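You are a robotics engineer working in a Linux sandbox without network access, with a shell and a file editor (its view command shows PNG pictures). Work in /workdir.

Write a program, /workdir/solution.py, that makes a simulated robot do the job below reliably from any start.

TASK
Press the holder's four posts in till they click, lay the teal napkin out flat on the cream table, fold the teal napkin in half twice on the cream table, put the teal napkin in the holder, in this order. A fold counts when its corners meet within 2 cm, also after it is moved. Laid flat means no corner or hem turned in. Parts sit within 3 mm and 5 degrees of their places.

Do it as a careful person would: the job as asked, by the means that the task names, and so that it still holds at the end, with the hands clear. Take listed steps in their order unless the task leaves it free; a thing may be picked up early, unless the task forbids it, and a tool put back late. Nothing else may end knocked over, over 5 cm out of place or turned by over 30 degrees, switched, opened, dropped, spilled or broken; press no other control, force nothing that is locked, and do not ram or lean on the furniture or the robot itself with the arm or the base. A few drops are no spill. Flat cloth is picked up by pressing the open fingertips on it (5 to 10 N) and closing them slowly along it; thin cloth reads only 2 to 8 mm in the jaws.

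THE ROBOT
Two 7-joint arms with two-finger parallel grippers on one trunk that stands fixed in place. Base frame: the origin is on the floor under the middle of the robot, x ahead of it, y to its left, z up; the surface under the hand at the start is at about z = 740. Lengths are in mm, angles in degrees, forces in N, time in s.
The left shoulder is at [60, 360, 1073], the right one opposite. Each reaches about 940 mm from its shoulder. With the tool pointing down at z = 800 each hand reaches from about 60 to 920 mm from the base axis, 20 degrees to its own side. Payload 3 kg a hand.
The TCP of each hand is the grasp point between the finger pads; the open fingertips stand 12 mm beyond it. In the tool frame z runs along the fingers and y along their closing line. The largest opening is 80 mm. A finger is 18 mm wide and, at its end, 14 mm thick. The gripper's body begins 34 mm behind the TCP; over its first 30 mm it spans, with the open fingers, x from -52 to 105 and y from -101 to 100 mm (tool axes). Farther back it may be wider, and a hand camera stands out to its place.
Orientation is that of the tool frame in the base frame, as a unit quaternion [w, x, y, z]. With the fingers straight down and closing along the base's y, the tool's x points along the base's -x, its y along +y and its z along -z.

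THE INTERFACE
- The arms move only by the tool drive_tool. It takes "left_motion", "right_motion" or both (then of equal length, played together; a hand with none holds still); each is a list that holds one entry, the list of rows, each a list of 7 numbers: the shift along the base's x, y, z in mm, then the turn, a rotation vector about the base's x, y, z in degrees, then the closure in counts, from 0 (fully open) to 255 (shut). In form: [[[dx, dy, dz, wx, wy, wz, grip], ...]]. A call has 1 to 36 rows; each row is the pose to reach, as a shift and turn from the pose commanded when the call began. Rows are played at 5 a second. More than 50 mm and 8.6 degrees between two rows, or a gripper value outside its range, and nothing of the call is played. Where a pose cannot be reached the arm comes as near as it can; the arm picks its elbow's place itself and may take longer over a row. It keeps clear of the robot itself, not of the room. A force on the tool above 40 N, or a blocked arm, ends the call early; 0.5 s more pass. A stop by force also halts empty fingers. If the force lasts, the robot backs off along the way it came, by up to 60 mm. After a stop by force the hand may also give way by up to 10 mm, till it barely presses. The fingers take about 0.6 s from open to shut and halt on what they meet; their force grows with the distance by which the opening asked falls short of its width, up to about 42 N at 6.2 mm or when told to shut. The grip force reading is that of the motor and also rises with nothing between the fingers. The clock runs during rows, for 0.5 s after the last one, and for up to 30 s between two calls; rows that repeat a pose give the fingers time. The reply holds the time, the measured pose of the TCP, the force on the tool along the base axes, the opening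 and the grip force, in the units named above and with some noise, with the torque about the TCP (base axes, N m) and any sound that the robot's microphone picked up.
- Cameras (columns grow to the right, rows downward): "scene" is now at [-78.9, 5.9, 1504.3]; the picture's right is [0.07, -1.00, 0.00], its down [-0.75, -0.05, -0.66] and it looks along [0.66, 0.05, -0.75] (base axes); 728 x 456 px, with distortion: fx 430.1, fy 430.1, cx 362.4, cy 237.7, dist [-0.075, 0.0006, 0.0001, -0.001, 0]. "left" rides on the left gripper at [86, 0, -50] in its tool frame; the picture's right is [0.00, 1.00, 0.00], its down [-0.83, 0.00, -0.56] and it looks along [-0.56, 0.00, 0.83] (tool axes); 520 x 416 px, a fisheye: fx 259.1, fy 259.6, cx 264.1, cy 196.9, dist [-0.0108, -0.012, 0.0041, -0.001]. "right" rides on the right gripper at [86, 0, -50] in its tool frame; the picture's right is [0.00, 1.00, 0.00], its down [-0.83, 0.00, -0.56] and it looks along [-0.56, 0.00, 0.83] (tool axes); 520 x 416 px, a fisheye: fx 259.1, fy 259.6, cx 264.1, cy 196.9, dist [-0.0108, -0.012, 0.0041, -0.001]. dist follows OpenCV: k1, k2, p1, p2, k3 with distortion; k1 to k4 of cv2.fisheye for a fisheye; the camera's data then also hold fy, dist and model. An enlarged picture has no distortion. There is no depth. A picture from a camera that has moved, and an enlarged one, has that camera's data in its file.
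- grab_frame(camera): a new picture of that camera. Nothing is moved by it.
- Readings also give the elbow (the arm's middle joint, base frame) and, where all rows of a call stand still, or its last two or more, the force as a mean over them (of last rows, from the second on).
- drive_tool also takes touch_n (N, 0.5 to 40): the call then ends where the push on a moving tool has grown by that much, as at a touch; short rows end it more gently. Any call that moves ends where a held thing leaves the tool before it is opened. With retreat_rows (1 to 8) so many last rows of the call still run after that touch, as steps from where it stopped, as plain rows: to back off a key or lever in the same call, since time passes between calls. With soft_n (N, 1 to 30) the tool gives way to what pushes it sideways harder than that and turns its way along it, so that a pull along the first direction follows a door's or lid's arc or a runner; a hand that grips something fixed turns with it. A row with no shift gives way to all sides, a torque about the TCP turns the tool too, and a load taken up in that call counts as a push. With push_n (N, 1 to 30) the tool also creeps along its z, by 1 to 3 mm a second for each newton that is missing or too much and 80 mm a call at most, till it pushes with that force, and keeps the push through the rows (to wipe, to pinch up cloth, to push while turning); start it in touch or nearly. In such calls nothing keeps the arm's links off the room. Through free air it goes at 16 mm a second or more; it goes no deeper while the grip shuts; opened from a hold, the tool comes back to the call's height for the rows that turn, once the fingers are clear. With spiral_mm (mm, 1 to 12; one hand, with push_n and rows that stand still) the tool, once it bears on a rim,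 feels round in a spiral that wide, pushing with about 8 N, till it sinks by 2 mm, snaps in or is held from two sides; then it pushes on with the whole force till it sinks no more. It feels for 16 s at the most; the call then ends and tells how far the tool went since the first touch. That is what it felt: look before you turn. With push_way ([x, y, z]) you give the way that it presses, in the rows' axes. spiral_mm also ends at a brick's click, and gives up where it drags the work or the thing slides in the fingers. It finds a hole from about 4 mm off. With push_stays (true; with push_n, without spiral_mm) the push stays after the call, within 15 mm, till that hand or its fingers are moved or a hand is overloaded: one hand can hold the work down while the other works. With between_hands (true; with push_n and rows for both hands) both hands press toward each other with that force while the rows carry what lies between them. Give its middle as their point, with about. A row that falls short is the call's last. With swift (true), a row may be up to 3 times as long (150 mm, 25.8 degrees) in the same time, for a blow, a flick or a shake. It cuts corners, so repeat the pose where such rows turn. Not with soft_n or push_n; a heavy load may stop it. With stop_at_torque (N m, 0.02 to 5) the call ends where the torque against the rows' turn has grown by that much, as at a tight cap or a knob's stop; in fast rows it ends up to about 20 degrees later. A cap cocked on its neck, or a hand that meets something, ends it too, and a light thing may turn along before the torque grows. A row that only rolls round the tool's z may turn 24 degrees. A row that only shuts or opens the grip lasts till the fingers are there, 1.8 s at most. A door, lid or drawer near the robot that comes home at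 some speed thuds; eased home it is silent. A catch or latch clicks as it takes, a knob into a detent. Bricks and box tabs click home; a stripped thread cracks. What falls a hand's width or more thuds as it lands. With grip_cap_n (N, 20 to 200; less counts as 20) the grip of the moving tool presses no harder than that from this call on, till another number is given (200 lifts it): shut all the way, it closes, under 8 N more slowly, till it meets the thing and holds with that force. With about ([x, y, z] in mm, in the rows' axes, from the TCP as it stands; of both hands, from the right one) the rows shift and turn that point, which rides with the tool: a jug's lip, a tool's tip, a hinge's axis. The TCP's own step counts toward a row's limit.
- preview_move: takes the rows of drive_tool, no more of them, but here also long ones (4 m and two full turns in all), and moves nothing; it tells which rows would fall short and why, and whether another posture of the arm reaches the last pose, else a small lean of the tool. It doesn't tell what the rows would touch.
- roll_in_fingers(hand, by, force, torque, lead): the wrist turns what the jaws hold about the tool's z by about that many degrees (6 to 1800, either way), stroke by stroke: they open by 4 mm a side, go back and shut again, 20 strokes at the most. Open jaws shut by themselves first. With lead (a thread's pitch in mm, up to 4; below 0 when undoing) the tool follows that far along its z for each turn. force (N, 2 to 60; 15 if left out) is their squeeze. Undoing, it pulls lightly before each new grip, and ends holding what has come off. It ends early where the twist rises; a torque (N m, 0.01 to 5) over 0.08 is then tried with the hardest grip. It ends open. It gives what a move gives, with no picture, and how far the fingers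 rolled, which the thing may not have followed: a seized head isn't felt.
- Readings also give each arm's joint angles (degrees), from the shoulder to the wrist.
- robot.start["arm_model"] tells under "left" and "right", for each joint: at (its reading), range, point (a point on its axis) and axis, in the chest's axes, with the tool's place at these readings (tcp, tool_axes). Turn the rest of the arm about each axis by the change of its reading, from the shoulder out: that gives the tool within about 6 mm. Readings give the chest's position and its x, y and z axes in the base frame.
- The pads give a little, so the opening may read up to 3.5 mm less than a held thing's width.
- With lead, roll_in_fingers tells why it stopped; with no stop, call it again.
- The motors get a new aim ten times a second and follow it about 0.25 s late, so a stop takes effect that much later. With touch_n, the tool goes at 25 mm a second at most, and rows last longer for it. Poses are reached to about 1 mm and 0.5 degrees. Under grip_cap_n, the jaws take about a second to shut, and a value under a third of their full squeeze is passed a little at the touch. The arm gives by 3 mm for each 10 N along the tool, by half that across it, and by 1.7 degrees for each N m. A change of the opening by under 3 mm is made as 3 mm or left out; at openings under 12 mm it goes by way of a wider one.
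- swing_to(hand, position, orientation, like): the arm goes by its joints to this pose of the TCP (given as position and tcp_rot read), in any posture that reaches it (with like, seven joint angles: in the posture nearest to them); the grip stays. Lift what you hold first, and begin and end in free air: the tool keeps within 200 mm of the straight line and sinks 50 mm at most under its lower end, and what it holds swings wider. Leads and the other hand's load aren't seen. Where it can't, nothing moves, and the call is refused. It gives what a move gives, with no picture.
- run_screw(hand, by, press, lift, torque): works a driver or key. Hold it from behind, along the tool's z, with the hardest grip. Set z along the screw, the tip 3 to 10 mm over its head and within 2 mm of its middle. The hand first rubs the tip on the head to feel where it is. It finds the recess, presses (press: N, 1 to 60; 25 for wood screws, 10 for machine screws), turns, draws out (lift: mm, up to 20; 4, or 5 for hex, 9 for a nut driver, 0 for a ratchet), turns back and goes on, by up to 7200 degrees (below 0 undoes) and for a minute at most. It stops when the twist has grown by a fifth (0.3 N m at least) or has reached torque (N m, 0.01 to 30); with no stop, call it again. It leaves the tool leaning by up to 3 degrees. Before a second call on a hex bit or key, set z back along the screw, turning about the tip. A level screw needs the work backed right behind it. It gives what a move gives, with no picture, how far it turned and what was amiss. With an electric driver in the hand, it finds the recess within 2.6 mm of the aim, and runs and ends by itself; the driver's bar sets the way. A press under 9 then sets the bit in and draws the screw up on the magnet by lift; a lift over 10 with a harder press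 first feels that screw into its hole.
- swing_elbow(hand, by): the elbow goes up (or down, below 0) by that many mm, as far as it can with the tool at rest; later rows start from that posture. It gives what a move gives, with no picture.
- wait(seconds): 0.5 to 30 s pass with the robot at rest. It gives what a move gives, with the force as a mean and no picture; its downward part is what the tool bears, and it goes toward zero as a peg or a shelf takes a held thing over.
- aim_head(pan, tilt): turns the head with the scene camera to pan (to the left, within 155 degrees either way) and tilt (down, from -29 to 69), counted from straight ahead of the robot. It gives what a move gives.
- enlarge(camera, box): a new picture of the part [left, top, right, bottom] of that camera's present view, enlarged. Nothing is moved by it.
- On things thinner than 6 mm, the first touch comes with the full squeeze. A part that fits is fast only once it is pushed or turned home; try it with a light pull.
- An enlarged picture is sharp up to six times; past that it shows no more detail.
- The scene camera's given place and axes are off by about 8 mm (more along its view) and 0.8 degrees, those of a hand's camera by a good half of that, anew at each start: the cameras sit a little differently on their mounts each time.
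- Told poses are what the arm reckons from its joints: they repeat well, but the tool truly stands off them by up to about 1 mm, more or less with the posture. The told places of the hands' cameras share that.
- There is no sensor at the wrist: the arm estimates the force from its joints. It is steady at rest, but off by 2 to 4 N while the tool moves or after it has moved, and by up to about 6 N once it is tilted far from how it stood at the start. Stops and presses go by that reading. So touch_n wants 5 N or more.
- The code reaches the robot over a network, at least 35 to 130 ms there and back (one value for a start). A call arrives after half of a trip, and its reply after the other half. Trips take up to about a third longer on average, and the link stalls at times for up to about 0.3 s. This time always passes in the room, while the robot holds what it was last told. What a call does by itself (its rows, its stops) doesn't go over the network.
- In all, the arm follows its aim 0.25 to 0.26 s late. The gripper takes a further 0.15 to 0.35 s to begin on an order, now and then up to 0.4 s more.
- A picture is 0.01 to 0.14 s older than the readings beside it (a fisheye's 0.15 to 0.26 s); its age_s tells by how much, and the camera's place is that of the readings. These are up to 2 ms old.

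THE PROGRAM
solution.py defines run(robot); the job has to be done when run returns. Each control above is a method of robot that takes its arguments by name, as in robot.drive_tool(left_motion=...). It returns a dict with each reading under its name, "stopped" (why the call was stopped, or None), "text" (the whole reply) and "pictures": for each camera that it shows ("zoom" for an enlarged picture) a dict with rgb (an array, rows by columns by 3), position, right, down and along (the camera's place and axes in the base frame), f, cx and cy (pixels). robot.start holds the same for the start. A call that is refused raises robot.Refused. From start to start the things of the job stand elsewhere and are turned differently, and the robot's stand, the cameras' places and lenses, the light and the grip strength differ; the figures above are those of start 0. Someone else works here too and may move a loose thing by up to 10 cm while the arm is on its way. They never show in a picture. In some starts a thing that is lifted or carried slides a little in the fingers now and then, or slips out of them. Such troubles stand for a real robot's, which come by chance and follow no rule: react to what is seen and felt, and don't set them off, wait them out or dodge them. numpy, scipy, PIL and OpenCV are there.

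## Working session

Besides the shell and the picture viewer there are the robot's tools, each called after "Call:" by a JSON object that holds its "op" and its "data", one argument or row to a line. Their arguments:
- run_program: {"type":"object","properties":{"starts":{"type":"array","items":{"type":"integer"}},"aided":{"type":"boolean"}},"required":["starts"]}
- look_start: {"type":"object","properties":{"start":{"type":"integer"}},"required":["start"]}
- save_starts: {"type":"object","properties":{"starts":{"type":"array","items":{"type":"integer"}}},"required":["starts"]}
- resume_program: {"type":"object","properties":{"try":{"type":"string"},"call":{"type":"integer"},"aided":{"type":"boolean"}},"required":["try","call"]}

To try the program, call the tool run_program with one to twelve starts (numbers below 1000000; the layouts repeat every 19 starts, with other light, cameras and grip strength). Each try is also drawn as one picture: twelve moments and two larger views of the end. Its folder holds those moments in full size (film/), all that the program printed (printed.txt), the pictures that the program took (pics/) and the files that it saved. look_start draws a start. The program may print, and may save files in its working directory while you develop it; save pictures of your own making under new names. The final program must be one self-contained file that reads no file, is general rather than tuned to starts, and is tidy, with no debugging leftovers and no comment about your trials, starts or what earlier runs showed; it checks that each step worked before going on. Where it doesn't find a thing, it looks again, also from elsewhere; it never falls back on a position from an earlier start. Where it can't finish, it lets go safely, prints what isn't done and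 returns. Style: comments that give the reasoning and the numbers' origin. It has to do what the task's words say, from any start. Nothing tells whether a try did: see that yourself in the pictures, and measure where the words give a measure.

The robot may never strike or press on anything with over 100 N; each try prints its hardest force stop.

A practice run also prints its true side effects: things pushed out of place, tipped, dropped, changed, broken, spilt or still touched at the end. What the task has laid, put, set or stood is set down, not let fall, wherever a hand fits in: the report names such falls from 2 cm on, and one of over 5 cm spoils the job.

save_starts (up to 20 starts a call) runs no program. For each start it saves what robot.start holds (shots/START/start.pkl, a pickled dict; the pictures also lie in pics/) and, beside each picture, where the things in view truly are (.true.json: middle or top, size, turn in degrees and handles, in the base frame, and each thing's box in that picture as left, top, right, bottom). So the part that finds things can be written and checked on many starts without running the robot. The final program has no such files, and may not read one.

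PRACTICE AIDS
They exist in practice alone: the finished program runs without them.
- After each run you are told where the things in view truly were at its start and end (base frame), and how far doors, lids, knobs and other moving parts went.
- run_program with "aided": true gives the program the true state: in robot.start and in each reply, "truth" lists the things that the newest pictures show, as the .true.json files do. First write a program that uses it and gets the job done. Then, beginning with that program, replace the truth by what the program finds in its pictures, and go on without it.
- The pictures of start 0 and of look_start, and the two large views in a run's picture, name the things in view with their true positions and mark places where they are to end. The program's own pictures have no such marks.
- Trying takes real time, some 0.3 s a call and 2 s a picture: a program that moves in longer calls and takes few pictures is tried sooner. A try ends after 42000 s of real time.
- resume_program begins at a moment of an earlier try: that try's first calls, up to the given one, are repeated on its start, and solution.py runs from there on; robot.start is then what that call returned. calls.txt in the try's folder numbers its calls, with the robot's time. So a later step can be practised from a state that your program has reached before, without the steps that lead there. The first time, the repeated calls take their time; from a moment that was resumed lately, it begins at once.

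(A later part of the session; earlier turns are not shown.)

```bash
cd /workdir; cat > /tmp/e4.py <<'EOF'
import sys; sys.path.insert(0,'/tmp')
from ed import *
between(F,'def arm_line','class Hold','''def arm_gap(poses):
    """The least distance between the middles of two arms, from above the hands to the elbows."""
    def line(hand, pose):
        wrist, z = wrist_of(hand, pose), pose.rot[:, 2]
        joints = np.array([pose.p - 150 * z, pose.p - WRIST_BACK * z, wrist, elbow_of(hand, wrist)])
        return np.linspace(joints[:-1], joints[1:], 12).reshape(-1, 3)

    return spatial.distance.cdist(*itertools.starmap(line, poses.items())).min() if len(poses) == 2 else np.inf


''')
sub(F,'        if len(poses) == 2 and spatial.distance.cdist(*itertools.starmap(arm_line, poses.items())).min() < 180:','        if arm_gap(poses) < ARM_GAP:')
sub(F,'TOUCH_Z = ','ARM_GAP = 185.0             # arms that come closer dodge each other, the left elbow toward the wall\nTOUCH_Z = ')
between(F,'        for lean in (0, 8, -8, 16','        return None\n\n    def lift_way','''        # The right hand may lean back some more, to keep its wrist off the left forearm.
        for lean, duck in itertools.product((0, 8, -8, 16, -16, 24, -24, 32, -32, 40, -40, 48, 56),
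                                            (0, 8, 16, 24) if self.gap and angle < -20 else (0,)):
            poses = {hand: Pose(at(places[hand], z), yaws[hand],
                                (lean - duck * (hand == "right")) * ahead + self.splays[hand] * left_of(ahead)) for hand in places}
            if all(reaches(hand, pose) for hand, pose in poses.items()) and arm_gap(poses) >= ARM_GAP:
                return poses
''')
sub(G,'for lead in (140, 110, 80, 55, 30, 10, -15)','for lead in (140, 110, 80, 55, 30, 10, -15, -30)')
between(G,"        # A tilted finger's lowest edge","        def lift(hold):\n            return hold.lift_way(self.spot - 100",'''        rim = outline.box[:2] + outline.width / 2 * line
        pinches = {"left": Pinch(rim - 9 * line, angle + 90, RIM_JAWS, tilts=(RIM_TILT, 20, 10, 6), tilt=RIM_TILT),
                   "right": Pinch(rim - 172 * line, angle + 90, RIM_JAWS, tilts=(0, 6, 12, -6))}

''')
sub(G,'''        shift = np.mean(along) * ahead + (shifts["left"] @ line if across is None else -across) * line
        C = corners(self.rig); log("  middle", ends, across, shifts["left"] @ np.array([ahead, line]).T, C is not None and ((C[:, :2] - rim - shift) @ np.array([ahead, line]).T).round().astype(int).tolist())  # DEV
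        if self.take(shifted(poses, dict.fromkeys(HANDS, shift)), {"left": level_grid(rim + shift, -line, ahead, (10, 22), (-8, 8))}):
''','''        rim += np.mean(along) * ahead + (shifts["left"] @ line if across is None else -across) * line
        heel = poses["left"].p + poses["left"].rot @ [FINGER[0] / 2, 0, TIP]
        C = corners(self.rig); log("  middle", ends, across, shifts["left"] @ np.array([ahead, line]).T, C is not None and ((C[:, :2] - rim) @ np.array([ahead, line]).T).round().astype(int).tolist())  # DEV
        if self.take(shifted(poses, dict.fromkeys(HANDS, rim - RIM_IN * line - heel[:2])),
                     {"left": level_grid(rim, -line, ahead, (10, 22), (-8, 8))}):
''')
sub(F,'''                 tilts=(0, 6, -6, 12, -15, 22, -28)):
        self.place, self.angle, self.jaws, self.free = np.array(place), angle, jaws, free''','''                 tilts=(0, 6, -6, 12, -15, 22, -28), tilt=0):
        self.place, self.angle, self.jaws, self.free, self.tilt = np.array(place), angle, jaws, free, tilt''')
sub(F,'abs(pose.tilt) ** 1.1','abs(pose.tilt - pinch.tilt) ** 1.1')
sub(F,'by which it is set.\n','by which it is set.\n    Of its `tilts`, those near `tilt` are the best.\n')
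EOF
python3 /tmp/e4.py;  timeout 560 python3 /tmp/t4.py 2>&1 | sed 's/  */ /g; s/yaw//g; s/lean//g' | cut -c1-150 | grep -v "^ -\?6 \[1, 1, 1, 1, 1\] {" | tail -70
```

```text
093_start19 [720. 66.] 143 [655. 98.]
 0 [1, 1, 1, 1, 1] {'left': <[617. 177.5 753.4]  -60  [ 5. -8.7]>, 'right': <[698.5 36.3 752. ]  120  [-0. 0.]>}
 load [ 580. -223. 0.] {'left': <[608.3 158.8 752.7]  -60  [ 2.5 -4.3]>, 'right': <[684.3 27.2 753.4]  120  [-5. 8.7]>}
093_start20 [672. 22.] 99 [655. 80.]
 0 [1, 1, 1, 1, 1] {'left': <[617. 159.5 753.4]  -60  [ 5. -8.7]>, 'right': <[698.5 18.3 752. ]  120  [-0. 0.]>}
 load [ 580. -241. 0.] {'left': <[608.3 140.8 752.7]  -60  [ 2.5 -4.3]>, 'right': <[684.3 9.2 753.4]  120  [-5. 8.7]>}
093_start21 [572. 70.] 181 [607. 102.]
 x [[449, 348], [418, 51]] [6, 12] {'none8': 72}
 x [[803, 310], [772, 14]] [7, 2] {'none8': 14}
 -6 [1, 1, 0, 0, 1] {'left': <[573. 183.6 752.9]  -63  [ 2.7 -5.3]>, 'right': <[647. 38.4 752.9]  117  [-2.7 5.3]>}
 x [[433, 330], [433, 32]] [6, 12] {'none8': 72}
 x [[789, 330], [789, 32]] [8, 1] {'none8': 8}
 0 [1, 1, 0, 0, 1] {'left': <[569. 181.5 752.9]  -60  [ 3. -5.2]>, 'right': <[650.5 40.3 752.9]  120  [-3. 5.2]>}
 x [[418, 310], [449, 14]] [6, 10] {'none8': 60}
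 x [[772, 348], [803, 51]] [10, 0] {}
 x [[772, 348], [803, 51]] [10, 0] {}
 6 [1, 1, 0, 0, 0] {'left': <[565.2 179.1 752.9]  -57  [ 3.3 -5. ]>, 'right': <[653.9 42.4 752.9]  123  [-3.3 5. ]>}
 load [ 580. -219. 0.] {'left': <[560.3 162.8 752.7]  -60  [ 2.5 -4.3]>, 'right': <[636.3 31.2 753.4]  120  [-5. 8.7]>}
093_start22 [620. 66.] 126 [655. 98.]
 0 [1, 1, 1, 1, 1] {'left': <[617. 177.5 753.4]  -60  [ 5. -8.7]>, 'right': <[698.5 36.3 752. ]  120  [-0. 0.]>}
 load [ 580. -223. 0.] {'left': <[608.3 158.8 752.7]  -60  [ 2.5 -4.3]>, 'right': <[684.3 27.2 753.4]  120  [-5. 8.7]>}
093_start24 [624. 18.] 76 [655. 80.]
 0 [1, 1, 1, 1, 1] {'left': <[617. 159.5 753.4]  -60  [ 5. -8.7]>, 'right': <[698.5 18.3 752. ]  120  [-0. 0.]>}
 load [ 580. -241. 0.] {'left': <[608.3 140.8 752.7]  -60  [ 2.5 -4.3]>, 'right': <[684.3 9.2 753.4]  120  [-5. 8.7]>}
093_start26 [568. 118.] 187 [603. 150.]
 x [[449, 353], [418, 57]] [6, 12] {'none8': 72}
 x [[803, 316], [772, 19]] [6, 1] {'none8': 6}
 -6 [1, 1, 0, 0, 1] {'left': <[569. 231.6 752.9]  -63  [ 2.7 -5.3]>, 'right': <[643. 86.4 752.9]  117  [-2.7 5.3]>}
 x [[433, 335], [433, 37]] [6, 12] {'none8': 72}
 x [[789, 335], [789, 37]] [8, 1] {'none8': 8}
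 0 [1, 1, 0, 0, 1] {'left': <[565. 229.5 752.9]  -60  [ 3. -5.2]>, 'right': <[646.5 88.3 752.9]  120  [-3. 5.2]>}
 x [[418, 316], [449, 19]] [6, 10] {'none8': 60}
 x [[772, 353], [803, 57]] [10, 0] {}
 x [[772, 353], [803, 57]] [10, 0] {}
 6 [1, 1, 0, 0, 0] {'left': <[561.2 227.1 753.4]  -57  [ 5.4 -8.4]>, 'right': <[649.9 90.4 752. ]  123  [-0. 0.]>}
 load [ 580. -171. 0.] {'left': <[556.3 210.8 752.7]  -60  [ 2.5 -4.3]>, 'right': <[632.3 79.2 753.4]  120  [-5. 8.7]>}
093_start27 [668. 18.] 83 [655. 80.]
 0 [1, 1, 1, 1, 1] {'left': <[617. 159.5 753.4]  -60  [ 5. -8.7]>, 'right': <[698.5 18.3 752. ]  120  [-0. 0.]>}
 load [ 580. -241. 0.] {'left': <[608.3 140.8 752.7]  -60  [ 2.5 -4.3]>, 'right': <[684.3 9.2 753.4]  120  [-5. 8.7]>}
093_start30 [772. 18.] 82 [655. 80.]
 0 [1, 1, 1, 1, 1] {'left': <[617. 159.5 753.4]  -60  [ 5. -8.7]>, 'right': <[698.5 18.3 752. ]  120  [-0. 0.]>}
 load [ 580. -241. 0.] {'left': <[608.3 140.8 752.7]  -60  [ 2.5 -4.3]>, 'right': <[684.3 9.2 753.4]  120  [-5. 8.7]>}
093_start32 [768. 18.] 71 [655. 80.]
 0 [1, 1, 1, 1, 1] {'left': <[617. 159.5 753.4]  -60  [ 5. -8.7]>, 'right': <[698.5 18.3 752. ]  120  [-0. 0.]>}
 load [ 580. -241. 0.] {'left': <[608.3 140.8 752.7]  -60  [ 2.5 -4.3]>, 'right': <[684.3 9.2 753.4]  120  [-5. 8.7]>}
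093_start34 [568. 18.] 83 [603. 50.]
 0 [1, 1, 1, 1, 1] {'left': <[565. 129.5 752.9]  -60  [ 3. -5.2]>, 'right': <[646.5 -11.7 752.9]  120  [-3. 5.2]>}
 x [[772, 249], [803, -46]] [9, 2] {'clear7': 18}
 6 [1, 1, 1, 1, 0] {'left': <[561.2 127.1 752.9]  -57  [ 3.3 -5. ]>, 'right': <[649.9 -9.6 752.9]  -57  [-3.3 5. ]>}
 load [ 580. -271. 0.] {'left': <[556.3 110.8 753.4]  -60  [ 5. -8.7]>, 'right': <[632.3 -20.8 752.7]  120  [-2.5 4.3]>}
093_start35 [568. 18.] 97 [603. 50.]
 0 [1, 1, 1, 1, 1] {'left': <[565. 129.5 752.9]  -60  [ 3. -5.2]>, 'right': <[646.5 -11.7 752.9]  120  [-3. 5.2]>}
 load [ 580. -271. 0.] {'left': <[556.3 110.8 753.4]  -60  [ 5. -8.7]>, 'right': <[632.3 -20.8 752.7]  120  [-2.5 4.3]>}
093_start36 [772. 18.] 79 [655. 80.]
 0 [1, 1, 1, 1, 1] {'left': <[617. 159.5 753.4]  -60  [ 5. -8.7]>, 'right': <[698.5 18.3 752. ]  120  [-0. 0.]>}
 load [ 580. -241. 0.] {'left': <[608.3 140.8 752.7]  -60  [ 2.5 -4.3]>, 'right': <[684.3 9.2 753.4]  120  [-5. 8.7]>}
```

```bash
cd /workdir; sed -i 's/(0, 300, 365)/(0, 300, 360)/' src/a_core.py; sed -i 's/RIM_TILT, RIM_JAWS, RIM_IN = 15, 52.0, 4.0/RIM_TILT, RIM_JAWS, RIM_IN = 10, 52.0, 4.0/; s/tilts=(RIM_TILT, 20, 10, 6)/tilts=(RIM_TILT, 15, 7)/' src/g_napkin.py
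cat > /tmp/mock.py <<'EOF'
# smoke test: kinematic robot, flat picture of a scripted napkin
import sys,os,pickle,types,numpy as np
from scipy.spatial.transform import Rotation as R
os.makedirs('/tmp/mock',exist_ok=True); os.chdir('/tmp/mock'); open('log.txt','w')
m=types.ModuleType('s'); exec(compile(open('/workdir/solution.py').read(),'/workdir/solution.py','exec'),m.__dict__)
D=pickle.load(open('/workdir/runs/101_start11/seen.pkl','rb')); import glob
S=pickle.load(open(sorted(glob.glob('/workdir/shots/*/start.pkl'))[0],'rb'))
class Robot:
    class Refused(Exception): pass
    def __init__(s): s.start=S; s.n={k:v for k,v in S.items() if k not in('pictures','truth')}; s.cloth=(np.array([620,80,3.]),372,372)
    def rep(s,**k): s.n['time_s']+=1; return dict(s.n,stopped=None,text='',**k)
    def put(s,h,p,r): x,y,z,w=r.as_quat(); s.n[h+'_position']=list(p); s.n[h+'_tcp_rot']=[w,x,y,z]
    def rot(s,h): w,x,y,z=s.n[h+'_tcp_rot']; return R.from_quat([x,y,z,w])
    def drive_tool(s,**k):
        for h in m.HANDS:
            if h+'_motion' in k:
                rows=np.array(k[h+'_motion'][0]); assert len(rows)<=36
                d=np.diff(np.vstack([np.zeros(7),rows]),axis=0); assert np.linalg.norm(d[:,:3],axis=1).max()<=50 and np.linalg.norm(d[:,3:6],axis=1).max()<9.5,d
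                r=rows[-1]; s.put(h,np.array(s.n[h+'_position'])+r[:3],R.from_rotvec(r[3:6],degrees=True)*s.rot(h)); s.n[h+'_width']=max(2.5,80*(1-r[6]/255)); s.n[h+'_wrist_force']=[0,0,k.get('push_n',0)]
        return s.rep()
    def swing_to(s,hand,position,orientation,like): w,x,y,z=orientation; s.put(hand,position,R.from_quat([x,y,z,w])); return s.rep()
    def preview_move(s,**k): assert all(len(v[0])<=36 for v in k.values()); return dict(text='')
    def wait(s,seconds): return s.rep()
    def aim_head(s,pan,tilt): s.n['head pan, tilt']=[pan,tilt]; return s.rep()
    def draw(s,p):
        v=m.View(p); H,W=p['rgb'].shape[:2]; uv=np.dstack(np.meshgrid(np.arange(W),np.arange(H))).reshape(-1,2)
        pose,L,Wd=s.cloth; o=m.own_places(v.on_level(uv,742),pose)+[L/2,Wd/2]; ins=(o>0).all(1)&(o<[L,Wd]).all(1); im=np.tile(np.array([200,190,165],np.uint8),(H*W,1))
        im[ins]=(165,180,175); im[ins&(o%93<84).all(1)]=(40,120,125); return dict(p,rgb=im.reshape(H,W,3))
    def grab_frame(s,camera):
        p=dict(S['pictures'][camera])
        if camera!='scene':
            M=s.rot(camera).as_matrix(); p.update(position=s.n[camera+'_position']+M@[86,0,-50],right=M@[0,1,0],down=M@[-.83,0,-.56],along=M@[-.56,0,.83])
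        return s.rep(pictures={camera:s.draw(p)})
    def enlarge(s,camera,box):
        p=dict(S['pictures']['scene']); k=1.8; p.update(f=p['f']*k,fy=p['fy']*k); return s.rep(pictures={'zoom':s.draw(p)})
rb=Robot(); room=m.Room(rb); st=pickle.load(open('/workdir/runs/093_start30/state.pkl','rb')); st.pop('mount'); st.pop('cream'); room.__dict__.update(st)
room.cream={c:m.tints(types.SimpleNamespace(rgb=np.full((9,9,3),[200,190,165],np.uint8)))[4,4] for c in('scene','left','right')}
room.slide_holder=lambda goal,*a: setattr(room,'holder',np.array(goal,float)); room.refind_block=room.refind_holder=lambda *a:None
n=m.Napkin(room)
exec(open(sys.argv[1]).read() if len(sys.argv)>1 else '''
o=n.see()
for want in ("hem","tips","tip","flip"):
    print(want,any(n.spread(o,want,p,-w if want=="flip" else w) for _,g,p,w in n.moves(o) if g==want.replace("flip","hem")))
n.hands.pinches=dict(n.hands.pinches); n.rig.set_jaws(m.HANDS,0); n.hands.let_go()
n.hands.heap_aside(n.see(),[])
m.POINTED,P=10,m.POINTED; n.open_corner(o.corners()[0][0].place,o.corners()[0][1]); m.POINTED=P
o=n.lay_flat(); n.fold_first(o)
rb.cloth=(np.r_[n.spot,30],372,192); o=n.see(); print(n.strip_misfit(o)); n.fold_second(o)
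rb.cloth=(np.r_[n.spot-78*m.heading(30),30],188,192); o=n.see(); print(n.square_misfit(o)); print(n.put_in_holder(o))
''')
EOF
python3 src/build.py z0.py; time timeout 500 python3 /tmp/mock.py; cut -c1-170 /tmp/mock/log.txt | sed 's/  */ /g' | grep -v "shift\| end " | head -50
```

```text
2550 lines
hem True
tips True
tip True
flip True
5.003082275390625
3.9495849609375
False
SEE [616. 75. 3.] 363 363 fill 0.987 cell [0.92, 0.92, 0.93] area 130 C 4 t 5
 move hem 1 {'left': array([783, 232]), 'right': array([798, -62])}
 pinch <[793.7 242.2 752. ] yaw 3 lean [0. 0.]> <[809.6 -63.9 753.6] yaw 3 lean [12. 0.6]> off [10. 0. 0.] [10. 0. 0.] F [7. 7.] w [2.5, 2.5] t 13.0
 hang 303 [2.5, 2.5]
 move tips -1 {'left': array([455, 219]), 'right': array([470, -84])}
 pinch <[455.6 219.3 752.9] yaw 3 lean [-6. -0.4]> <[470.7 -84.6 752. ] yaw 3 lean [0. 0.]> off [10. 0. 0.] [10. 0. 0.] F [7. 7.] w [2.5, 2.5] t 30.0
 hang 420 [2.5, 2.5]
 move tip -1 {'left': array([775, -69])}
 pinch <[775.4 -69.8 754.8] yaw -200 lean [26.4 -9.4]> off [10. 0. 0.] F [7.] w [2.5] t 44.0
 hang 0 [2.5]
 move flip 1 {'left': array([432, 211]), 'right': array([447, -79])}
 pinch <[429.2 223.1 752.9] yaw 3 lean [-6. -0.3]> <[445.8 -82.9 752. ] yaw 3 lean [0. 0.]> off [10. 0. 0.] [10. 0. 0.] F [7. 7.] w [2.5, 2.5] t 58.0
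 hang 302 [2.5, 2.5]
 set down {'left': <[816.1 262.3 945. ] yaw -0 lean [16. -0.]>, 'right': <[815.9 -98.1 945. ] yaw -0 lean [16. -0.]>}
SEE [616. 75. 3.] 363 363 fill 0.987 cell [0.92, 0.92, 0.93] area 130 C 4 t 77
 pinch <[615.8 75.4 752. ] yaw 0 lean [0. 0.]> off [10. 0. 0.] F [7.] w [2.5] t 84.0
 corner left [785 265] (array([794, 274]), np.float64(31.5)) 
 corner left [794 274] (array([794, 273]), np.float64(33.5)) 
SEE s0 [616. 75. 3.] 363 363 fill 0.987 cell [0.92, 0.92, 0.93] area 130 C 4 t 102
 corner right [ 445 -112] (array([ 443, -115]), np.float64(30.5)) 
 corner right [803 -95] (array([814, -95]), np.float64(31.5)) 
 corner left [427 244] (array([424, 255]), np.float64(31.0)) 
 corner left [785 265] (array([794, 274]), np.float64(31.5)) 
SEE s0b [616. 75. 3.] 363 363 fill 0.987 cell [0.92, 0.92, 0.93] area 130 C 4 t 116
FLAT
 pinch <[429.4 223.4 752.9] yaw 3 lean [-6. -0.3]> <[445.5 -83.2 752. ] yaw 3 lean [0. 0.]> off [10. 0. 0.] [10. 0. 0.] F [7. 7.] w [2.5, 2.5] t 124.0
 lying left None
 lying right None
 lying left None
 lying right None
SEE [651. 78. 30.] 362 191 fill 0.99 cell [0.0, 0.93, 0.93] area 68 C 4 t 142
 middle [[np.float64(2.5), np.float64(-5.0)], [np.float64(2.5), np.float64(-4.5)]] -1.5 [0. 0.] False
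 pinch <[611.4 154.3 753.4] yaw -60 lean [ 5. -8.7]> <[692.9 13.1 752. ] yaw 120 lean [-0. 0.]> off [10. 0. 0.] [10. 0. 0.] F [7. 7.] w [2.5, 2.5] t 150.0
 left behind left 0.2
SEE [583. 38. -60.] 191 176 fill 0.986 cell [0.0, 0.0, 0.93] area 33 C 4 t 160
SEE fetched [583. 38. -60.] 191 176 fill 0.986 cell [0.0, 0.0, 0.93] area 33 C 4 t 162
 pinch <[608. 140.9 752.7] yaw -60 lean [ 2.5 -4.3]> <[684. 9.3 753.4] yaw 120 lean [-5. 8.7]> off [10. 0. 0.] [10. 0. 0.] F [7. 7.] w [2.5, 2.5] t 170.0
 left behind left 0.34
 left behind right 0.5
SEE loaded [567. 39. -60.] 185 179 fill 0.947 cell [0.0, 0.0, 0.87] area 31 C 4 t 181
SEE fetched [583. 38. -60.] 191 176 fill 0.986 cell [0.0, 0.0, 0.93] area 33 C 4 t 187
 pinch <[608. 140.9 752.7] yaw -60 lean [ 2.5 -4.3]> <[684. 9.3 753.4] yaw 120 lean [-5. 8.7]> off [10. 0. 0.] [10. 0. 0.] F [7. 7.] w [2.5, 2.5] t 195.0
 left behind left 0.34
 left behind right 0.5
SEE loaded [567. 39. -60.] 185 179 fill 0.947 cell [0.0, 0.0, 0.87] area 31 C 4 t 206
SEE fetched [583. 38. -60.] 191 176 fill 0.986 cell [0.0, 0.0, 0.93] area 33 C 4 t 212
 pinch <[608. 140.9 752.7] yaw -60 lean [ 2.5 -4.3]> <[684. 9.3 753.4] yaw 120 lean [-5. 8.7]> off [10. 0. 0.] [10. 0. 0.] F [7. 7.] w [2.5, 2.5] t 220.0
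 left behind left 0.34
 left behind right 0.5
SEE loaded [567. 39. -60.] 185 179 fill 0.947 cell [0.0, 0.0, 0.87] area 31 C 4 t 231
real	0m7.534s
user	0m13.064s
sys	0m0.794s
```

```bash
cd /workdir; ls -la runs/093*/seen.pkl | awk '{print $5}'; df -h /workdir | tail -1; python3 - <<'EOF'
import sys; sys.path.insert(0,'/tmp')
from ed import *
Z='/workdir/src/zdev.py'
sub(Z,"picture=v.picture,","picture=dict(v.picture,rgb=cv2.imencode('.jpg',v.rgb,[cv2.IMWRITE_JPEG_QUALITY,95,cv2.IMWRITE_JPEG_SAMPLING_FACTOR,cv2.IMWRITE_JPEG_SAMPLING_FACTOR_444])[1]),t=room.rig.now['time_s'],")
sub(Z,"    pickle.dump(SAVED,open('seen.pkl','wb'))\n","")
sub(G,'''[(self.tip_worth(tip) - 2, "tip", {hand: self.tip_pinch(tip)}, -1) for tip in outline.tips for hand in HANDS]''','''[(self.tip_worth(tip) - dist(tip.place, SHOULDER[hand][:2]) / 300, "tip", {hand: self.tip_pinch(tip)}, -1)
                 for tip in outline.tips for hand in HANDS]''')
sub(G,'log("SEE", tag,','log("SEE", tag, "#%d" % (len(SAVED) - 1),')
sub('/workdir/src/build.py',"st=[a[6:]","""if not final:
    cap=[a[4:] for a in sys.argv if a.startswith('cap=')] or ['1e9']
    out.append('''_run=run
def run(robot):
    global CAP; CAP=%s
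    try: _run(robot)
    except SystemError: log('CAP')
    finally: pickle.dump(SAVED,open('seen.pkl','wb'))
'''%cap[0])
st=[a[6:]""")
sub('/tmp/sq2.py',"D=pickle.load(open(f'/workdir/runs/{r}/seen.pkl','rb'))","D=load(r)")
sub('/tmp/sq2.py',"import sys,pickle,cv2,numpy as np","import sys,pickle,cv2,numpy as np\nfrom ld import load")
open('/tmp/ld.py','w').write('''import pickle,cv2
def load(r):
    D=pickle.load(open(f'/workdir/runs/{r}/seen.pkl','rb'))
    for d in D:
        if d['picture']['rgb'].ndim<3: d['picture']['rgb']=cv2.imdecode(d['picture']['rgb'],1)
    return D
''')
EOF
python3 src/build.py z0.py cap=1500; timeout 500 python3 /tmp/mock.py | tail -1
```

```text
3930566
38989153
1640633
6560546
8200517
/dev/vda        252G  2.8G   79G   4% /
2556 lines
False
```

Call:
{"op": "run_program", "data": {
  "starts": [38,39,40,41,43,45,46,49,51,53,54,56],
  "aided": true
}}

```text
start 38: the program ran to its end; ended at 1502 s after 846 calls; force stops 6, the hardest at 52 N; side effects: nh napkin is still touched; picture: runs/102_start38/film.png
truly, at the start (base frame, mm): napkin holder middle [604.0, -82.0, 749.0], turned -96.0 degrees; beech post middle [518.0, 466.0, 778.0], turned -97.0 degrees; beech post middle [567.0, 459.0, 778.0], turned -97.0 degrees; beech post middle [617.0, 453.0, 778.0], turned -97.0 degrees; beech post middle [667.0, 446.0, 778.0], turned -97.0 degrees; teal napkin middle [692.0, 213.0, 761.0], its own corners [[634.0, 244.0, 756.0], [653.0, 94.0, 747.0], [706.0, 264.0, 787.0], [718.0, 359.0, 741.0]], 20% lying open; cream table top [720.0, 70.0, 740.0], turned -90.0 degrees; holder top [604.0, -82.0, 758.0], turned -96.0 degrees; drilled block middle [592.0, 456.0, 749.0], turned -97.0 degrees
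truly, at the end (base frame, mm): napkin holder middle [754.0, -278.0, 749.0], turned -86.0 degrees; beech post middle [763.0, -400.0, 779.0], turned -134.0 degrees; beech post middle [876.0, -269.0, 779.0], turned -123.0 degrees; beech post middle [633.0, -287.0, 779.0], turned -136.0 degrees; beech post middle [745.0, -156.0, 779.0], turned -115.0 degrees; teal napkin middle [410.0, 132.0, 968.0], its own corners [[448.0, 306.0, 1086.0], [445.0, 6.0, 1051.0], [415.0, -20.0, 801.0], [408.0, 293.0, 791.0]], 19% lying open; cream table top [720.0, 70.0, 740.0], turned -90.0 degrees; holder top [754.0, -278.0, 758.0], turned -86.0 degrees; drilled block middle [592.0, 453.0, 749.0], turned -98.0 degrees
truly, parts that move: drink can ring pull turns from 0 (shut) to 100 (open) degrees: -0 at the start, -0 to -0 on the way, -0 at the end

start 39: the program crashed; ended at 10 s after 10 calls; force stops 0; side effects: none; picture: runs/102_start39/film.png
truly, at the start (base frame, mm): napkin holder middle [653.0, -169.0, 749.0], turned 136.0 degrees; beech post middle [432.0, 415.0, 778.0], turned -102.0 degrees; beech post middle [480.0, 405.0, 778.0], turned -102.0 degrees; beech post middle [529.0, 394.0, 778.0], turned -102.0 degrees; beech post middle [578.0, 384.0, 778.0], turned -102.0 degrees; teal napkin middle [606.0, 168.0, 763.0], its own corners [[535.0, 127.0, 744.0], [669.0, 75.0, 741.0], [593.0, 183.0, 806.0], [507.0, 269.0, 741.0]], 19% lying open; cream table top [670.0, 20.0, 740.0], turned -90.0 degrees; holder top [653.0, -169.0, 758.0], turned 136.0 degrees; drilled block middle [505.0, 399.0, 749.0], turned -102.0 degrees
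truly, at the end (base frame, mm): napkin holder middle [653.0, -169.0, 749.0], turned 136.0 degrees; beech post middle [432.0, 415.0, 778.0], turned -102.0 degrees; beech post middle [480.0, 405.0, 778.0], turned -102.0 degrees; beech post middle [529.0, 394.0, 778.0], turned -102.0 degrees; beech post middle [578.0, 384.0, 778.0], turned -102.0 degrees; teal napkin middle [606.0, 168.0, 763.0], its own corners [[535.0, 127.0, 744.0], [669.0, 75.0, 741.0], [593.0, 183.0, 806.0], [507.0, 269.0, 741.0]], 19% lying open; cream table top [670.0, 20.0, 740.0], turned -90.0 degrees; holder top [653.0, -169.0, 758.0], turned 136.0 degrees; drink can ring pull middle [603.0, -623.0, 1024.0], turned to -0.0 degrees (shut 0.0, open 100.0); drink can middle [598.0, -620.0, 968.0], turned -120.0 degrees
truly, parts that move: drink can ring pull turns from 0 (shut) to 100 (open) degrees: -0 at the start, -0 to -0 on the way, -0 at the end
Not done: posts pressed in; napkin laid flat, folded twice and put in the holder (the table, the holder or the posts' block was not found).
Traceback (most recent call last):
  File "solution.py", line 2554, in run
    try: _run(robot)
         ~~~~^^^^^^^
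  File "solution.py", line 2492, in run
    Napkin(room).see("end", HOLDER_Z + 6)  # DEV
    ~~~~~~^^^^^^
  File "solution.py", line 2022, in __init__
    self.near, self.far = room.table[0] + np.array([-0.5, 0.5]) * TABLE_SIZE[0]
                          ~~~~~~~~~~^^^
TypeError: 'NoneType' object is not subscriptable

start 40: the program ran to its end; ended at 1501 s after 885 calls; force stops 6, the hardest at 53 N; side effects: none; picture: runs/102_start40/film.png
truly, at the start (base frame, mm): napkin holder middle [452.0, -186.0, 749.0], turned 17.0 degrees; beech post middle [478.0, 430.0, 778.0], turned -78.0 degrees; beech post middle [527.0, 440.0, 778.0], turned -78.0 degrees; beech post middle [576.0, 450.0, 778.0], turned -78.0 degrees; beech post middle [625.0, 460.0, 778.0], turned -78.0 degrees; teal napkin middle [497.0, 251.0, 762.0], its own corners [[417.0, 235.0, 749.0], [541.0, 154.0, 741.0], [486.0, 258.0, 794.0], [415.0, 355.0, 741.0]], 19% lying open; cream table top [570.0, 70.0, 740.0], turned -90.0 degrees; holder top [452.0, -186.0, 758.0], turned 17.0 degrees; drilled block middle [551.0, 445.0, 749.0], turned -78.0 degrees
truly, at the end (base frame, mm): napkin holder middle [743.0, -289.0, 749.0], turned -4.0 degrees; beech post middle [752.0, -167.0, 779.0], turned -163.0 degrees; beech post middle [621.0, -280.0, 779.0], turned -165.0 degrees; beech post middle [865.0, -299.0, 779.0], turned 159.0 degrees; teal napkin middle [572.0, 134.0, 742.0], its own corners [[758.0, 313.0, 749.0], [736.0, -54.0, 750.0], [447.0, -34.0, 749.0], [449.0, 314.0, 743.0]], 89% lying open; cream table top [570.0, 70.0, 740.0], turned -90.0 degrees; holder top [743.0, -289.0, 758.0], turned -4.0 degrees; drilled block middle [551.0, 446.0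, 749.0], turned -78.0 degrees
truly, parts that move: drink can ring pull turns from 0 (shut) to 100 (open) degrees: -0 at the start, -0 to -0 on the way, -0 at the end

start 41: the program ran to its end; ended at 1500 s after 822 calls; force stops 1, the hardest at 53 N; side effects: none; picture: runs/102_start41/film.png
truly, at the start (base frame, mm): napkin holder middle [489.0, -147.0, 749.0], turned 110.0 degrees; beech post middle [389.0, 413.0, 778.0], turned -105.0 degrees; beech post middle [437.0, 400.0, 778.0], turned -105.0 degrees; beech post middle [486.0, 388.0, 778.0], turned -105.0 degrees; beech post middle [534.0, 375.0, 778.0], turned -105.0 degrees; teal napkin middle [570.0, 210.0, 763.0], its own corners [[502.0, 184.0, 741.0], [620.0, 111.0, 742.0], [523.0, 213.0, 777.0], [482.0, 322.0, 741.0]], 18% lying open; cream table top [620.0, 70.0, 740.0], turned -90.0 degrees; holder top [489.0, -147.0, 758.0], turned 110.0 degrees; drilled block middle [462.0, 394.0, 749.0], turned -105.0 degrees
truly, at the end (base frame, mm): napkin holder middle [744.0, -290.0, 749.0], turned 86.0 degrees; beech post middle [736.0, -412.0, 779.0], turned -168.0 degrees; beech post middle [752.0, -168.0, 779.0], turned -159.0 degrees; beech post middle [622.0, -282.0, 779.0], turned -174.0 degrees; beech post middle [866.0, -298.0, 779.0], turned -154.0 degrees; teal napkin middle [583.0, 100.0, 743.0], its own corners [[733.0, -113.0, 746.0], [407.0, -11.0, 743.0], [423.0, 295.0, 741.0], [784.0, 259.0, 743.0]], 92% lying open; cream table top [620.0, 70.0, 740.0], turned -90.0 degrees; holder top [744.0, -290.0, 758.0], turned 86.0 degrees; drink can ring pull middle [553.0, -573.0, 1024.0], turned to -0.0 degrees (shut 0.0, open 100.0); drink can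 middle [548.0, -570.0, 968.0], turned -120.0 degrees
truly, parts that move: drink can ring pull turns from 0 (shut) to 100 (open) degrees: -0 at the start, -0 to -0 on the way, -0 at the end

start 43: the program ran to its end; ended at 1501 s after 816 calls; force stops 0; side effects: none; picture: runs/102_start43/film.png
truly, at the start (base frame, mm): napkin holder middle [602.0, -278.0, 749.0], turned 7.0 degrees; beech post middle [330.0, 329.0, 778.0], turned -54.0 degrees; beech post middle [370.0, 358.0, 778.0], turned -54.0 degrees; beech post middle [411.0, 387.0, 778.0], turned -54.0 degrees; beech post middle [452.0, 416.0, 778.0], turned -54.0 degrees; teal napkin middle [506.0, 132.0, 764.0], its own corners [[424.0, 162.0, 741.0], [468.0, 17.0, 742.0], [467.0, 158.0, 798.0], [530.0, 254.0, 741.0]], 18% lying open; cream table top [620.0, 20.0, 740.0], turned -90.0 degrees; holder top [602.0, -278.0, 758.0], turned 7.0 degrees; drilled block middle [391.0, 373.0, 749.0], turned -54.0 degrees
truly, at the end (base frame, mm): napkin holder middle [750.0, -345.0, 749.0], turned -7.0 degrees; beech post middle [629.0, -330.0, 779.0], turned -172.0 degrees; beech post middle [871.0, -361.0, 779.0], turned -153.0 degrees; beech post middle [734.0, -467.0, 779.0], turned -167.0 degrees; beech post middle [765.0, -224.0, 779.0], turned 109.0 degrees; teal napkin middle [671.0, 59.0, 742.0], its own corners [[496.0, -131.0, 745.0], [482.0, 229.0, 741.0], [846.0, 243.0, 741.0], [823.0, -79.0, 741.0]], 94% lying open; cream table top [620.0, 20.0, 740.0], turned -90.0 degrees; holder top [750.0, -345.0, 758.0], turned -7.0 degrees; drink can ring pull middle [553.0, -623.0, 1024.0], turned to -0.0 degrees (shut 0.0, open 100.0); drink can middle [548.0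, -620.0, 968.0], turned -120.0 degrees
truly, parts that move: drink can ring pull turns from 0 (shut) to 100 (open) degrees: -0 at the start, -0 to -0 on the way, -0 at the end

start 45: the program ran to its end; ended at 1505 s after 821 calls; force stops 1, the hardest at 49 N; side effects: nh napkin is still touched; picture: runs/102_start45/film.png
truly, at the start (base frame, mm): napkin holder middle [490.0, -12.0, 749.0], turned 87.0 degrees; beech post middle [468.0, 519.0, 778.0], turned -102.0 degrees; beech post middle [517.0, 509.0, 778.0], turned -102.0 degrees; beech post middle [566.0, 498.0, 778.0], turned -102.0 degrees; beech post middle [615.0, 488.0, 778.0], turned -102.0 degrees; teal napkin middle [484.0, 291.0, 764.0], its own corners [[411.0, 277.0, 741.0], [541.0, 198.0, 746.0], [450.0, 296.0, 812.0], [419.0, 423.0, 741.0]], 18% lying open; cream table top [570.0, 120.0, 740.0], turned -90.0 degrees; holder top [490.0, -12.0, 758.0], turned 87.0 degrees; drilled block middle [541.0, 503.0, 749.0], turned -102.0 degrees
truly, at the end (base frame, mm): napkin holder middle [756.0, -233.0, 749.0], turned 93.0 degrees; beech post middle [749.0, -111.0, 779.0], turned -125.0 degrees; beech post middle [878.0, -226.0, 779.0], turned -118.0 degrees; teal napkin middle [615.0, 187.0, 743.0], its own corners [[442.0, -11.0, 741.0], [765.0, 62.0, 740.0], [789.0, 372.0, 741.0], [483.0, 342.0, 741.0]], 90% lying open; cream table top [570.0, 120.0, 740.0], turned -90.0 degrees; drilled block middle [541.0, 503.0, 749.0], turned -102.0 degrees
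truly, parts that move: drink can ring pull turns from 0 (shut) to 100 (open) degrees: -0 at the start, -0 to -0 on the way, -0 at the end

start 46: the program ran to its end; ended at 1501 s after 863 calls; force stops 0; side effects: none; picture: runs/102_start46/film.png
truly, at the start (base frame, mm): napkin holder middle [662.0, -166.0, 749.0], turned -159.0 degrees; beech post middle [471.0, 411.0, 778.0], turned -111.0 degrees; beech post middle [518.0, 393.0, 778.0], turned -111.0 degrees; beech post middle [564.0, 375.0, 778.0], turned -111.0 degrees; beech post middle [611.0, 357.0, 778.0], turned -111.0 degrees; teal napkin middle [540.0, 145.0, 761.0], its own corners [[470.0, 153.0, 741.0], [574.0, 43.0, 742.0], [544.0, 207.0, 798.0], [519.0, 263.0, 742.0]], 16% lying open; cream table top [670.0, 20.0, 740.0], turned -90.0 degrees; holder top [662.0, -166.0, 758.0], turned -159.0 degrees; drilled block middle [541.0, 384.0, 749.0], turned -111.0 degrees
truly, at the end (base frame, mm): napkin holder middle [749.0, -349.0, 749.0], turned 174.0 degrees; beech post middle [735.0, -471.0, 779.0], turned 116.0 degrees; beech post middle [870.0, -363.0, 779.0], turned -148.0 degrees; beech post middle [763.0, -228.0, 779.0], turned -153.0 degrees; beech post middle [628.0, -336.0, 779.0], turned -167.0 degrees; teal napkin middle [693.0, 63.0, 742.0], its own corners [[507.0, 226.0, 742.0], [539.0, -130.0, 751.0], [808.0, -74.0, 749.0], [816.0, 208.0, 746.0]], 85% lying open; cream table top [670.0, 20.0, 740.0], turned -90.0 degrees; holder top [749.0, -349.0, 758.0], turned 174.0 degrees
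truly, parts that move: drink can ring pull turns from 0 (shut) to 100 (open) degrees: -0 at the start, -0 to -0 on the way, -0 at the end

start 49: the program ran to its end; ended at 1391 s after 893 calls; force stops 0; side effects: none; picture: runs/102_start49/film.png
truly, at the start (base frame, mm): napkin holder middle [670.0, -213.0, 749.0], turned -94.0 degrees; beech post middle [608.0, 372.0, 778.0], turned -101.0 degrees; beech post middle [657.0, 362.0, 778.0], turned -101.0 degrees; beech post middle [706.0, 353.0, 778.0], turned -101.0 degrees; beech post middle [755.0, 343.0, 778.0], turned -101.0 degrees; teal napkin middle [649.0, 181.0, 763.0], its own corners [[565.0, 176.0, 741.0], [666.0, 66.0, 741.0], [644.0, 150.0, 794.0], [603.0, 307.0, 741.0]], 20% lying open; cream table top [770.0, 20.0, 740.0], turned -90.0 degrees; holder top [670.0, -213.0, 758.0], turned -94.0 degrees; drilled block middle [682.0, 357.0, 749.0], turned -101.0 degrees
truly, at the end (base frame, mm): napkin holder middle [668.0, -214.0, 749.0], turned -96.0 degrees; beech post middle [655.0, -335.0, 779.0], turned 36.0 degrees; beech post middle [789.0, -227.0, 779.0], turned 119.0 degrees; beech post middle [546.0, -201.0, 779.0], turned -140.0 degrees; beech post middle [681.0, -92.0, 779.0], turned 153.0 degrees; teal napkin middle [673.0, -217.0, 763.0], its own corners [[606.0, -118.0, 759.0], [586.0, -131.0, 767.0], [585.0, -122.0, 761.0], [586.0, -130.0, 759.0]], 25% lying open; cream table top [770.0, 20.0, 740.0], turned -90.0 degrees; holder top [668.0, -214.0, 758.0], turned -96.0 degrees
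truly, parts that move: drink can ring pull turns from 0 (shut) to 100 (open) degrees: -0 at the start, -0 to -0 on the way, -0 at the end

start 51: the program ran to its end; ended at 1381 s after 784 calls; force stops 0; side effects: none; picture: runs/102_start51/film.png
truly, at the start (base frame, mm): napkin holder middle [694.0, -195.0, 749.0], turned -16.0 degrees; beech post middle [601.0, 320.0, 778.0], turned -79.0 degrees; beech post middle [650.0, 330.0, 779.0], turned -79.0 degrees; beech post middle [699.0, 339.0, 778.0], turned -79.0 degrees; beech post middle [748.0, 349.0, 778.0], turned -79.0 degrees; teal napkin middle [655.0, 217.0, 766.0], its own corners [[589.0, 202.0, 741.0], [706.0, 115.0, 753.0], [639.0, 191.0, 812.0], [574.0, 306.0, 779.0]], 16% lying open; cream table top [770.0, 20.0, 740.0], turned -90.0 degrees; holder top [694.0, -195.0, 758.0], turned -16.0 degrees; drilled block middle [674.0, 335.0, 749.0], turned -79.0 degrees
truly, at the end (base frame, mm): napkin holder middle [694.0, -195.0, 749.0], turned -17.0 degrees; beech post middle [659.0, -312.0, 779.0], turned 112.0 degrees; beech post middle [811.0, -230.0, 779.0], turned 121.0 degrees; beech post middle [729.0, -78.0, 779.0], turned -123.0 degrees; beech post middle [577.0, -160.0, 779.0], turned -131.0 degrees; teal napkin middle [697.0, -189.0, 762.0], its own corners [[645.0, -76.0, 766.0], [639.0, -77.0, 759.0], [643.0, -77.0, 759.0], [651.0, -84.0, 770.0]], 25% lying open; cream table top [770.0, 20.0, 740.0], turned -90.0 degrees; holder top [694.0, -195.0, 758.0], turned -17.0 degrees
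truly, parts that move: drink can ring pull turns from 0 (shut) to 100 (open) degrees: -0 at the start, -0 to -0 on the way, -0 at the end

start 53: the program ran to its end; ended at 204 s after 125 calls; force stops 0; side effects: none; picture: runs/102_start53/film.png
truly, at the start (base frame, mm): napkin holder middle [468.0, -175.0, 749.0], turned -46.0 degrees; beech post middle [492.0, 334.0, 778.0], turned -92.0 degrees; beech post middle [542.0, 333.0, 778.0], turned -92.0 degrees; beech post middle [592.0, 331.0, 778.0], turned -92.0 degrees; beech post middle [641.0, 330.0, 778.0], turned -92.0 degrees; teal napkin middle [533.0, 186.0, 760.0], its own corners [[474.0, 135.0, 746.0], [595.0, 81.0, 748.0], [514.0, 290.0, 769.0], [414.0, 277.0, 741.0]], 23% lying open; cream table top [570.0, 20.0, 740.0], turned -90.0 degrees; holder top [468.0, -175.0, 758.0], turned -46.0 degrees; drilled block middle [567.0, 332.0, 749.0], turned -92.0 degrees
truly, at the end (base frame, mm): napkin holder middle [467.0, -174.0, 749.0], turned -46.0 degrees; beech post middle [492.0, 334.0, 778.0], turned -92.0 degrees; beech post middle [542.0, 333.0, 778.0], turned -92.0 degrees; beech post middle [555.0, -90.0, 779.0], turned -132.0 degrees; beech post middle [379.0, -258.0, 779.0], turned -153.0 degrees; teal napkin middle [712.0, -24.0, 760.0], its own corners [[638.0, 18.0, 753.0], [709.0, -79.0, 741.0], [707.0, 64.0, 763.0], [634.0, 61.0, 741.0]], 16% lying open; cream table top [570.0, 20.0, 740.0], turned -90.0 degrees; holder top [467.0, -174.0, 758.0], turned -46.0 degrees; drink can ring pull middle [503.0, -623.0, 1024.0], turned to -0.0 degrees (shut 0.0, open 100.0); drink can middle [498.0, -620.0, 968.0], turned -120.0 degrees
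truly, parts that move: drink can ring pull turns from 0 (shut) to 100 (open) degrees: -0 at the start, -0 to -0 on the way, -0 at the end
Not done: posts pressed in; napkin laid flat, folded twice and put in the holder (the posts' block could not be made out).

start 54: the program ran to its end; ended at 1348 s after 866 calls; force stops 11, the hardest at 66 N; side effects: none; picture: runs/102_start54/film.png
truly, at the start (base frame, mm): napkin holder middle [546.0, -122.0, 749.0], turned -94.0 degrees; beech post middle [317.0, 365.0, 778.0], turned -98.0 degrees; beech post middle [367.0, 358.0, 778.0], turned -98.0 degrees; beech post middle [416.0, 352.0, 778.0], turned -98.0 degrees; beech post middle [466.0, 345.0, 778.0], turned -98.0 degrees; teal napkin middle [467.0, 211.0, 762.0], its own corners [[387.0, 223.0, 741.0], [462.0, 109.0, 742.0], [444.0, 224.0, 805.0], [435.0, 329.0, 744.0]], 18% lying open; cream table top [570.0, 20.0, 740.0], turned -90.0 degrees; holder top [546.0, -122.0, 758.0], turned -94.0 degrees; drilled block middle [391.0, 355.0, 749.0], turned -98.0 degrees
truly, at the end (base frame, mm): napkin holder middle [545.0, -118.0, 749.0], turned -92.0 degrees; beech post middle [667.0, -122.0, 779.0], turned 134.0 degrees; beech post middle [423.0, -114.0, 779.0], turned -142.0 degrees; beech post middle [549.0, 4.0, 779.0], turned -124.0 degrees; beech post middle [541.0, -240.0, 779.0], turned -139.0 degrees; teal napkin middle [553.0, -122.0, 763.0], its own corners [[456.0, -44.0, 759.0], [460.0, -56.0, 764.0], [463.0, -52.0, 761.0], [458.0, -33.0, 760.0]], 24% lying open; cream table top [570.0, 20.0, 740.0], turned -90.0 degrees; holder top [545.0, -118.0, 758.0], turned -92.0 degrees; drink can ring pull middle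 [503.0, -623.0, 1024.0], turned to -0.0 degrees (shut 0.0, open 100.0); drink can middle [498.0, -620.0, 968.0], turned -120.0 degrees
truly, parts that move: drink can ring pull turns from 0 (shut) to 100 (open) degrees: -0 at the start, -0 to -0 on the way, -0 at the end

start 56: the program ran to its end; ended at 1501 s after 860 calls; force stops 0; side effects: nh napkin is still touched; picture: runs/102_start56/film.png
truly, at the start (base frame, mm): napkin holder middle [729.0, -228.0, 749.0], turned 179.0 degrees; beech post middle [601.0, 374.0, 778.0], turned -81.0 degrees; beech post middle [650.0, 382.0, 778.0], turned -81.0 degrees; beech post middle [700.0, 389.0, 778.0], turned -81.0 degrees; beech post middle [749.0, 397.0, 778.0], turned -81.0 degrees; teal napkin middle [659.0, 144.0, 759.0], its own corners [[580.0, 145.0, 752.0], [627.0, 26.0, 741.0], [686.0, 213.0, 778.0], [682.0, 274.0, 741.0]], 21% lying open; cream table top [770.0, 20.0, 740.0], turned -90.0 degrees; holder top [729.0, -228.0, 758.0], turned 179.0 degrees; drilled block middle [675.0, 385.0, 749.0], turned -81.0 degrees
truly, at the end (base frame, mm): napkin holder middle [753.0, -330.0, 749.0], turned -175.0 degrees; beech post middle [742.0, -208.0, 779.0], turned -105.0 degrees; beech post middle [631.0, -340.0, 779.0], turned -121.0 degrees; teal napkin middle [625.0, 70.0, 741.0], its own corners [[797.0, -120.0, 740.0], [820.0, 244.0, 741.0], [446.0, 261.0, 741.0], [438.0, -101.0, 741.0]], 97% lying open; cream table top [770.0, 20.0, 740.0], turned -90.0 degrees; holder top [753.0, -330.0, 758.0], turned -175.0 degrees
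truly, parts that move: drink can ring pull turns from 0 (shut) to 100 (open) degrees: -0 at the start, -0 to -0 on the way, -0 at the end
```

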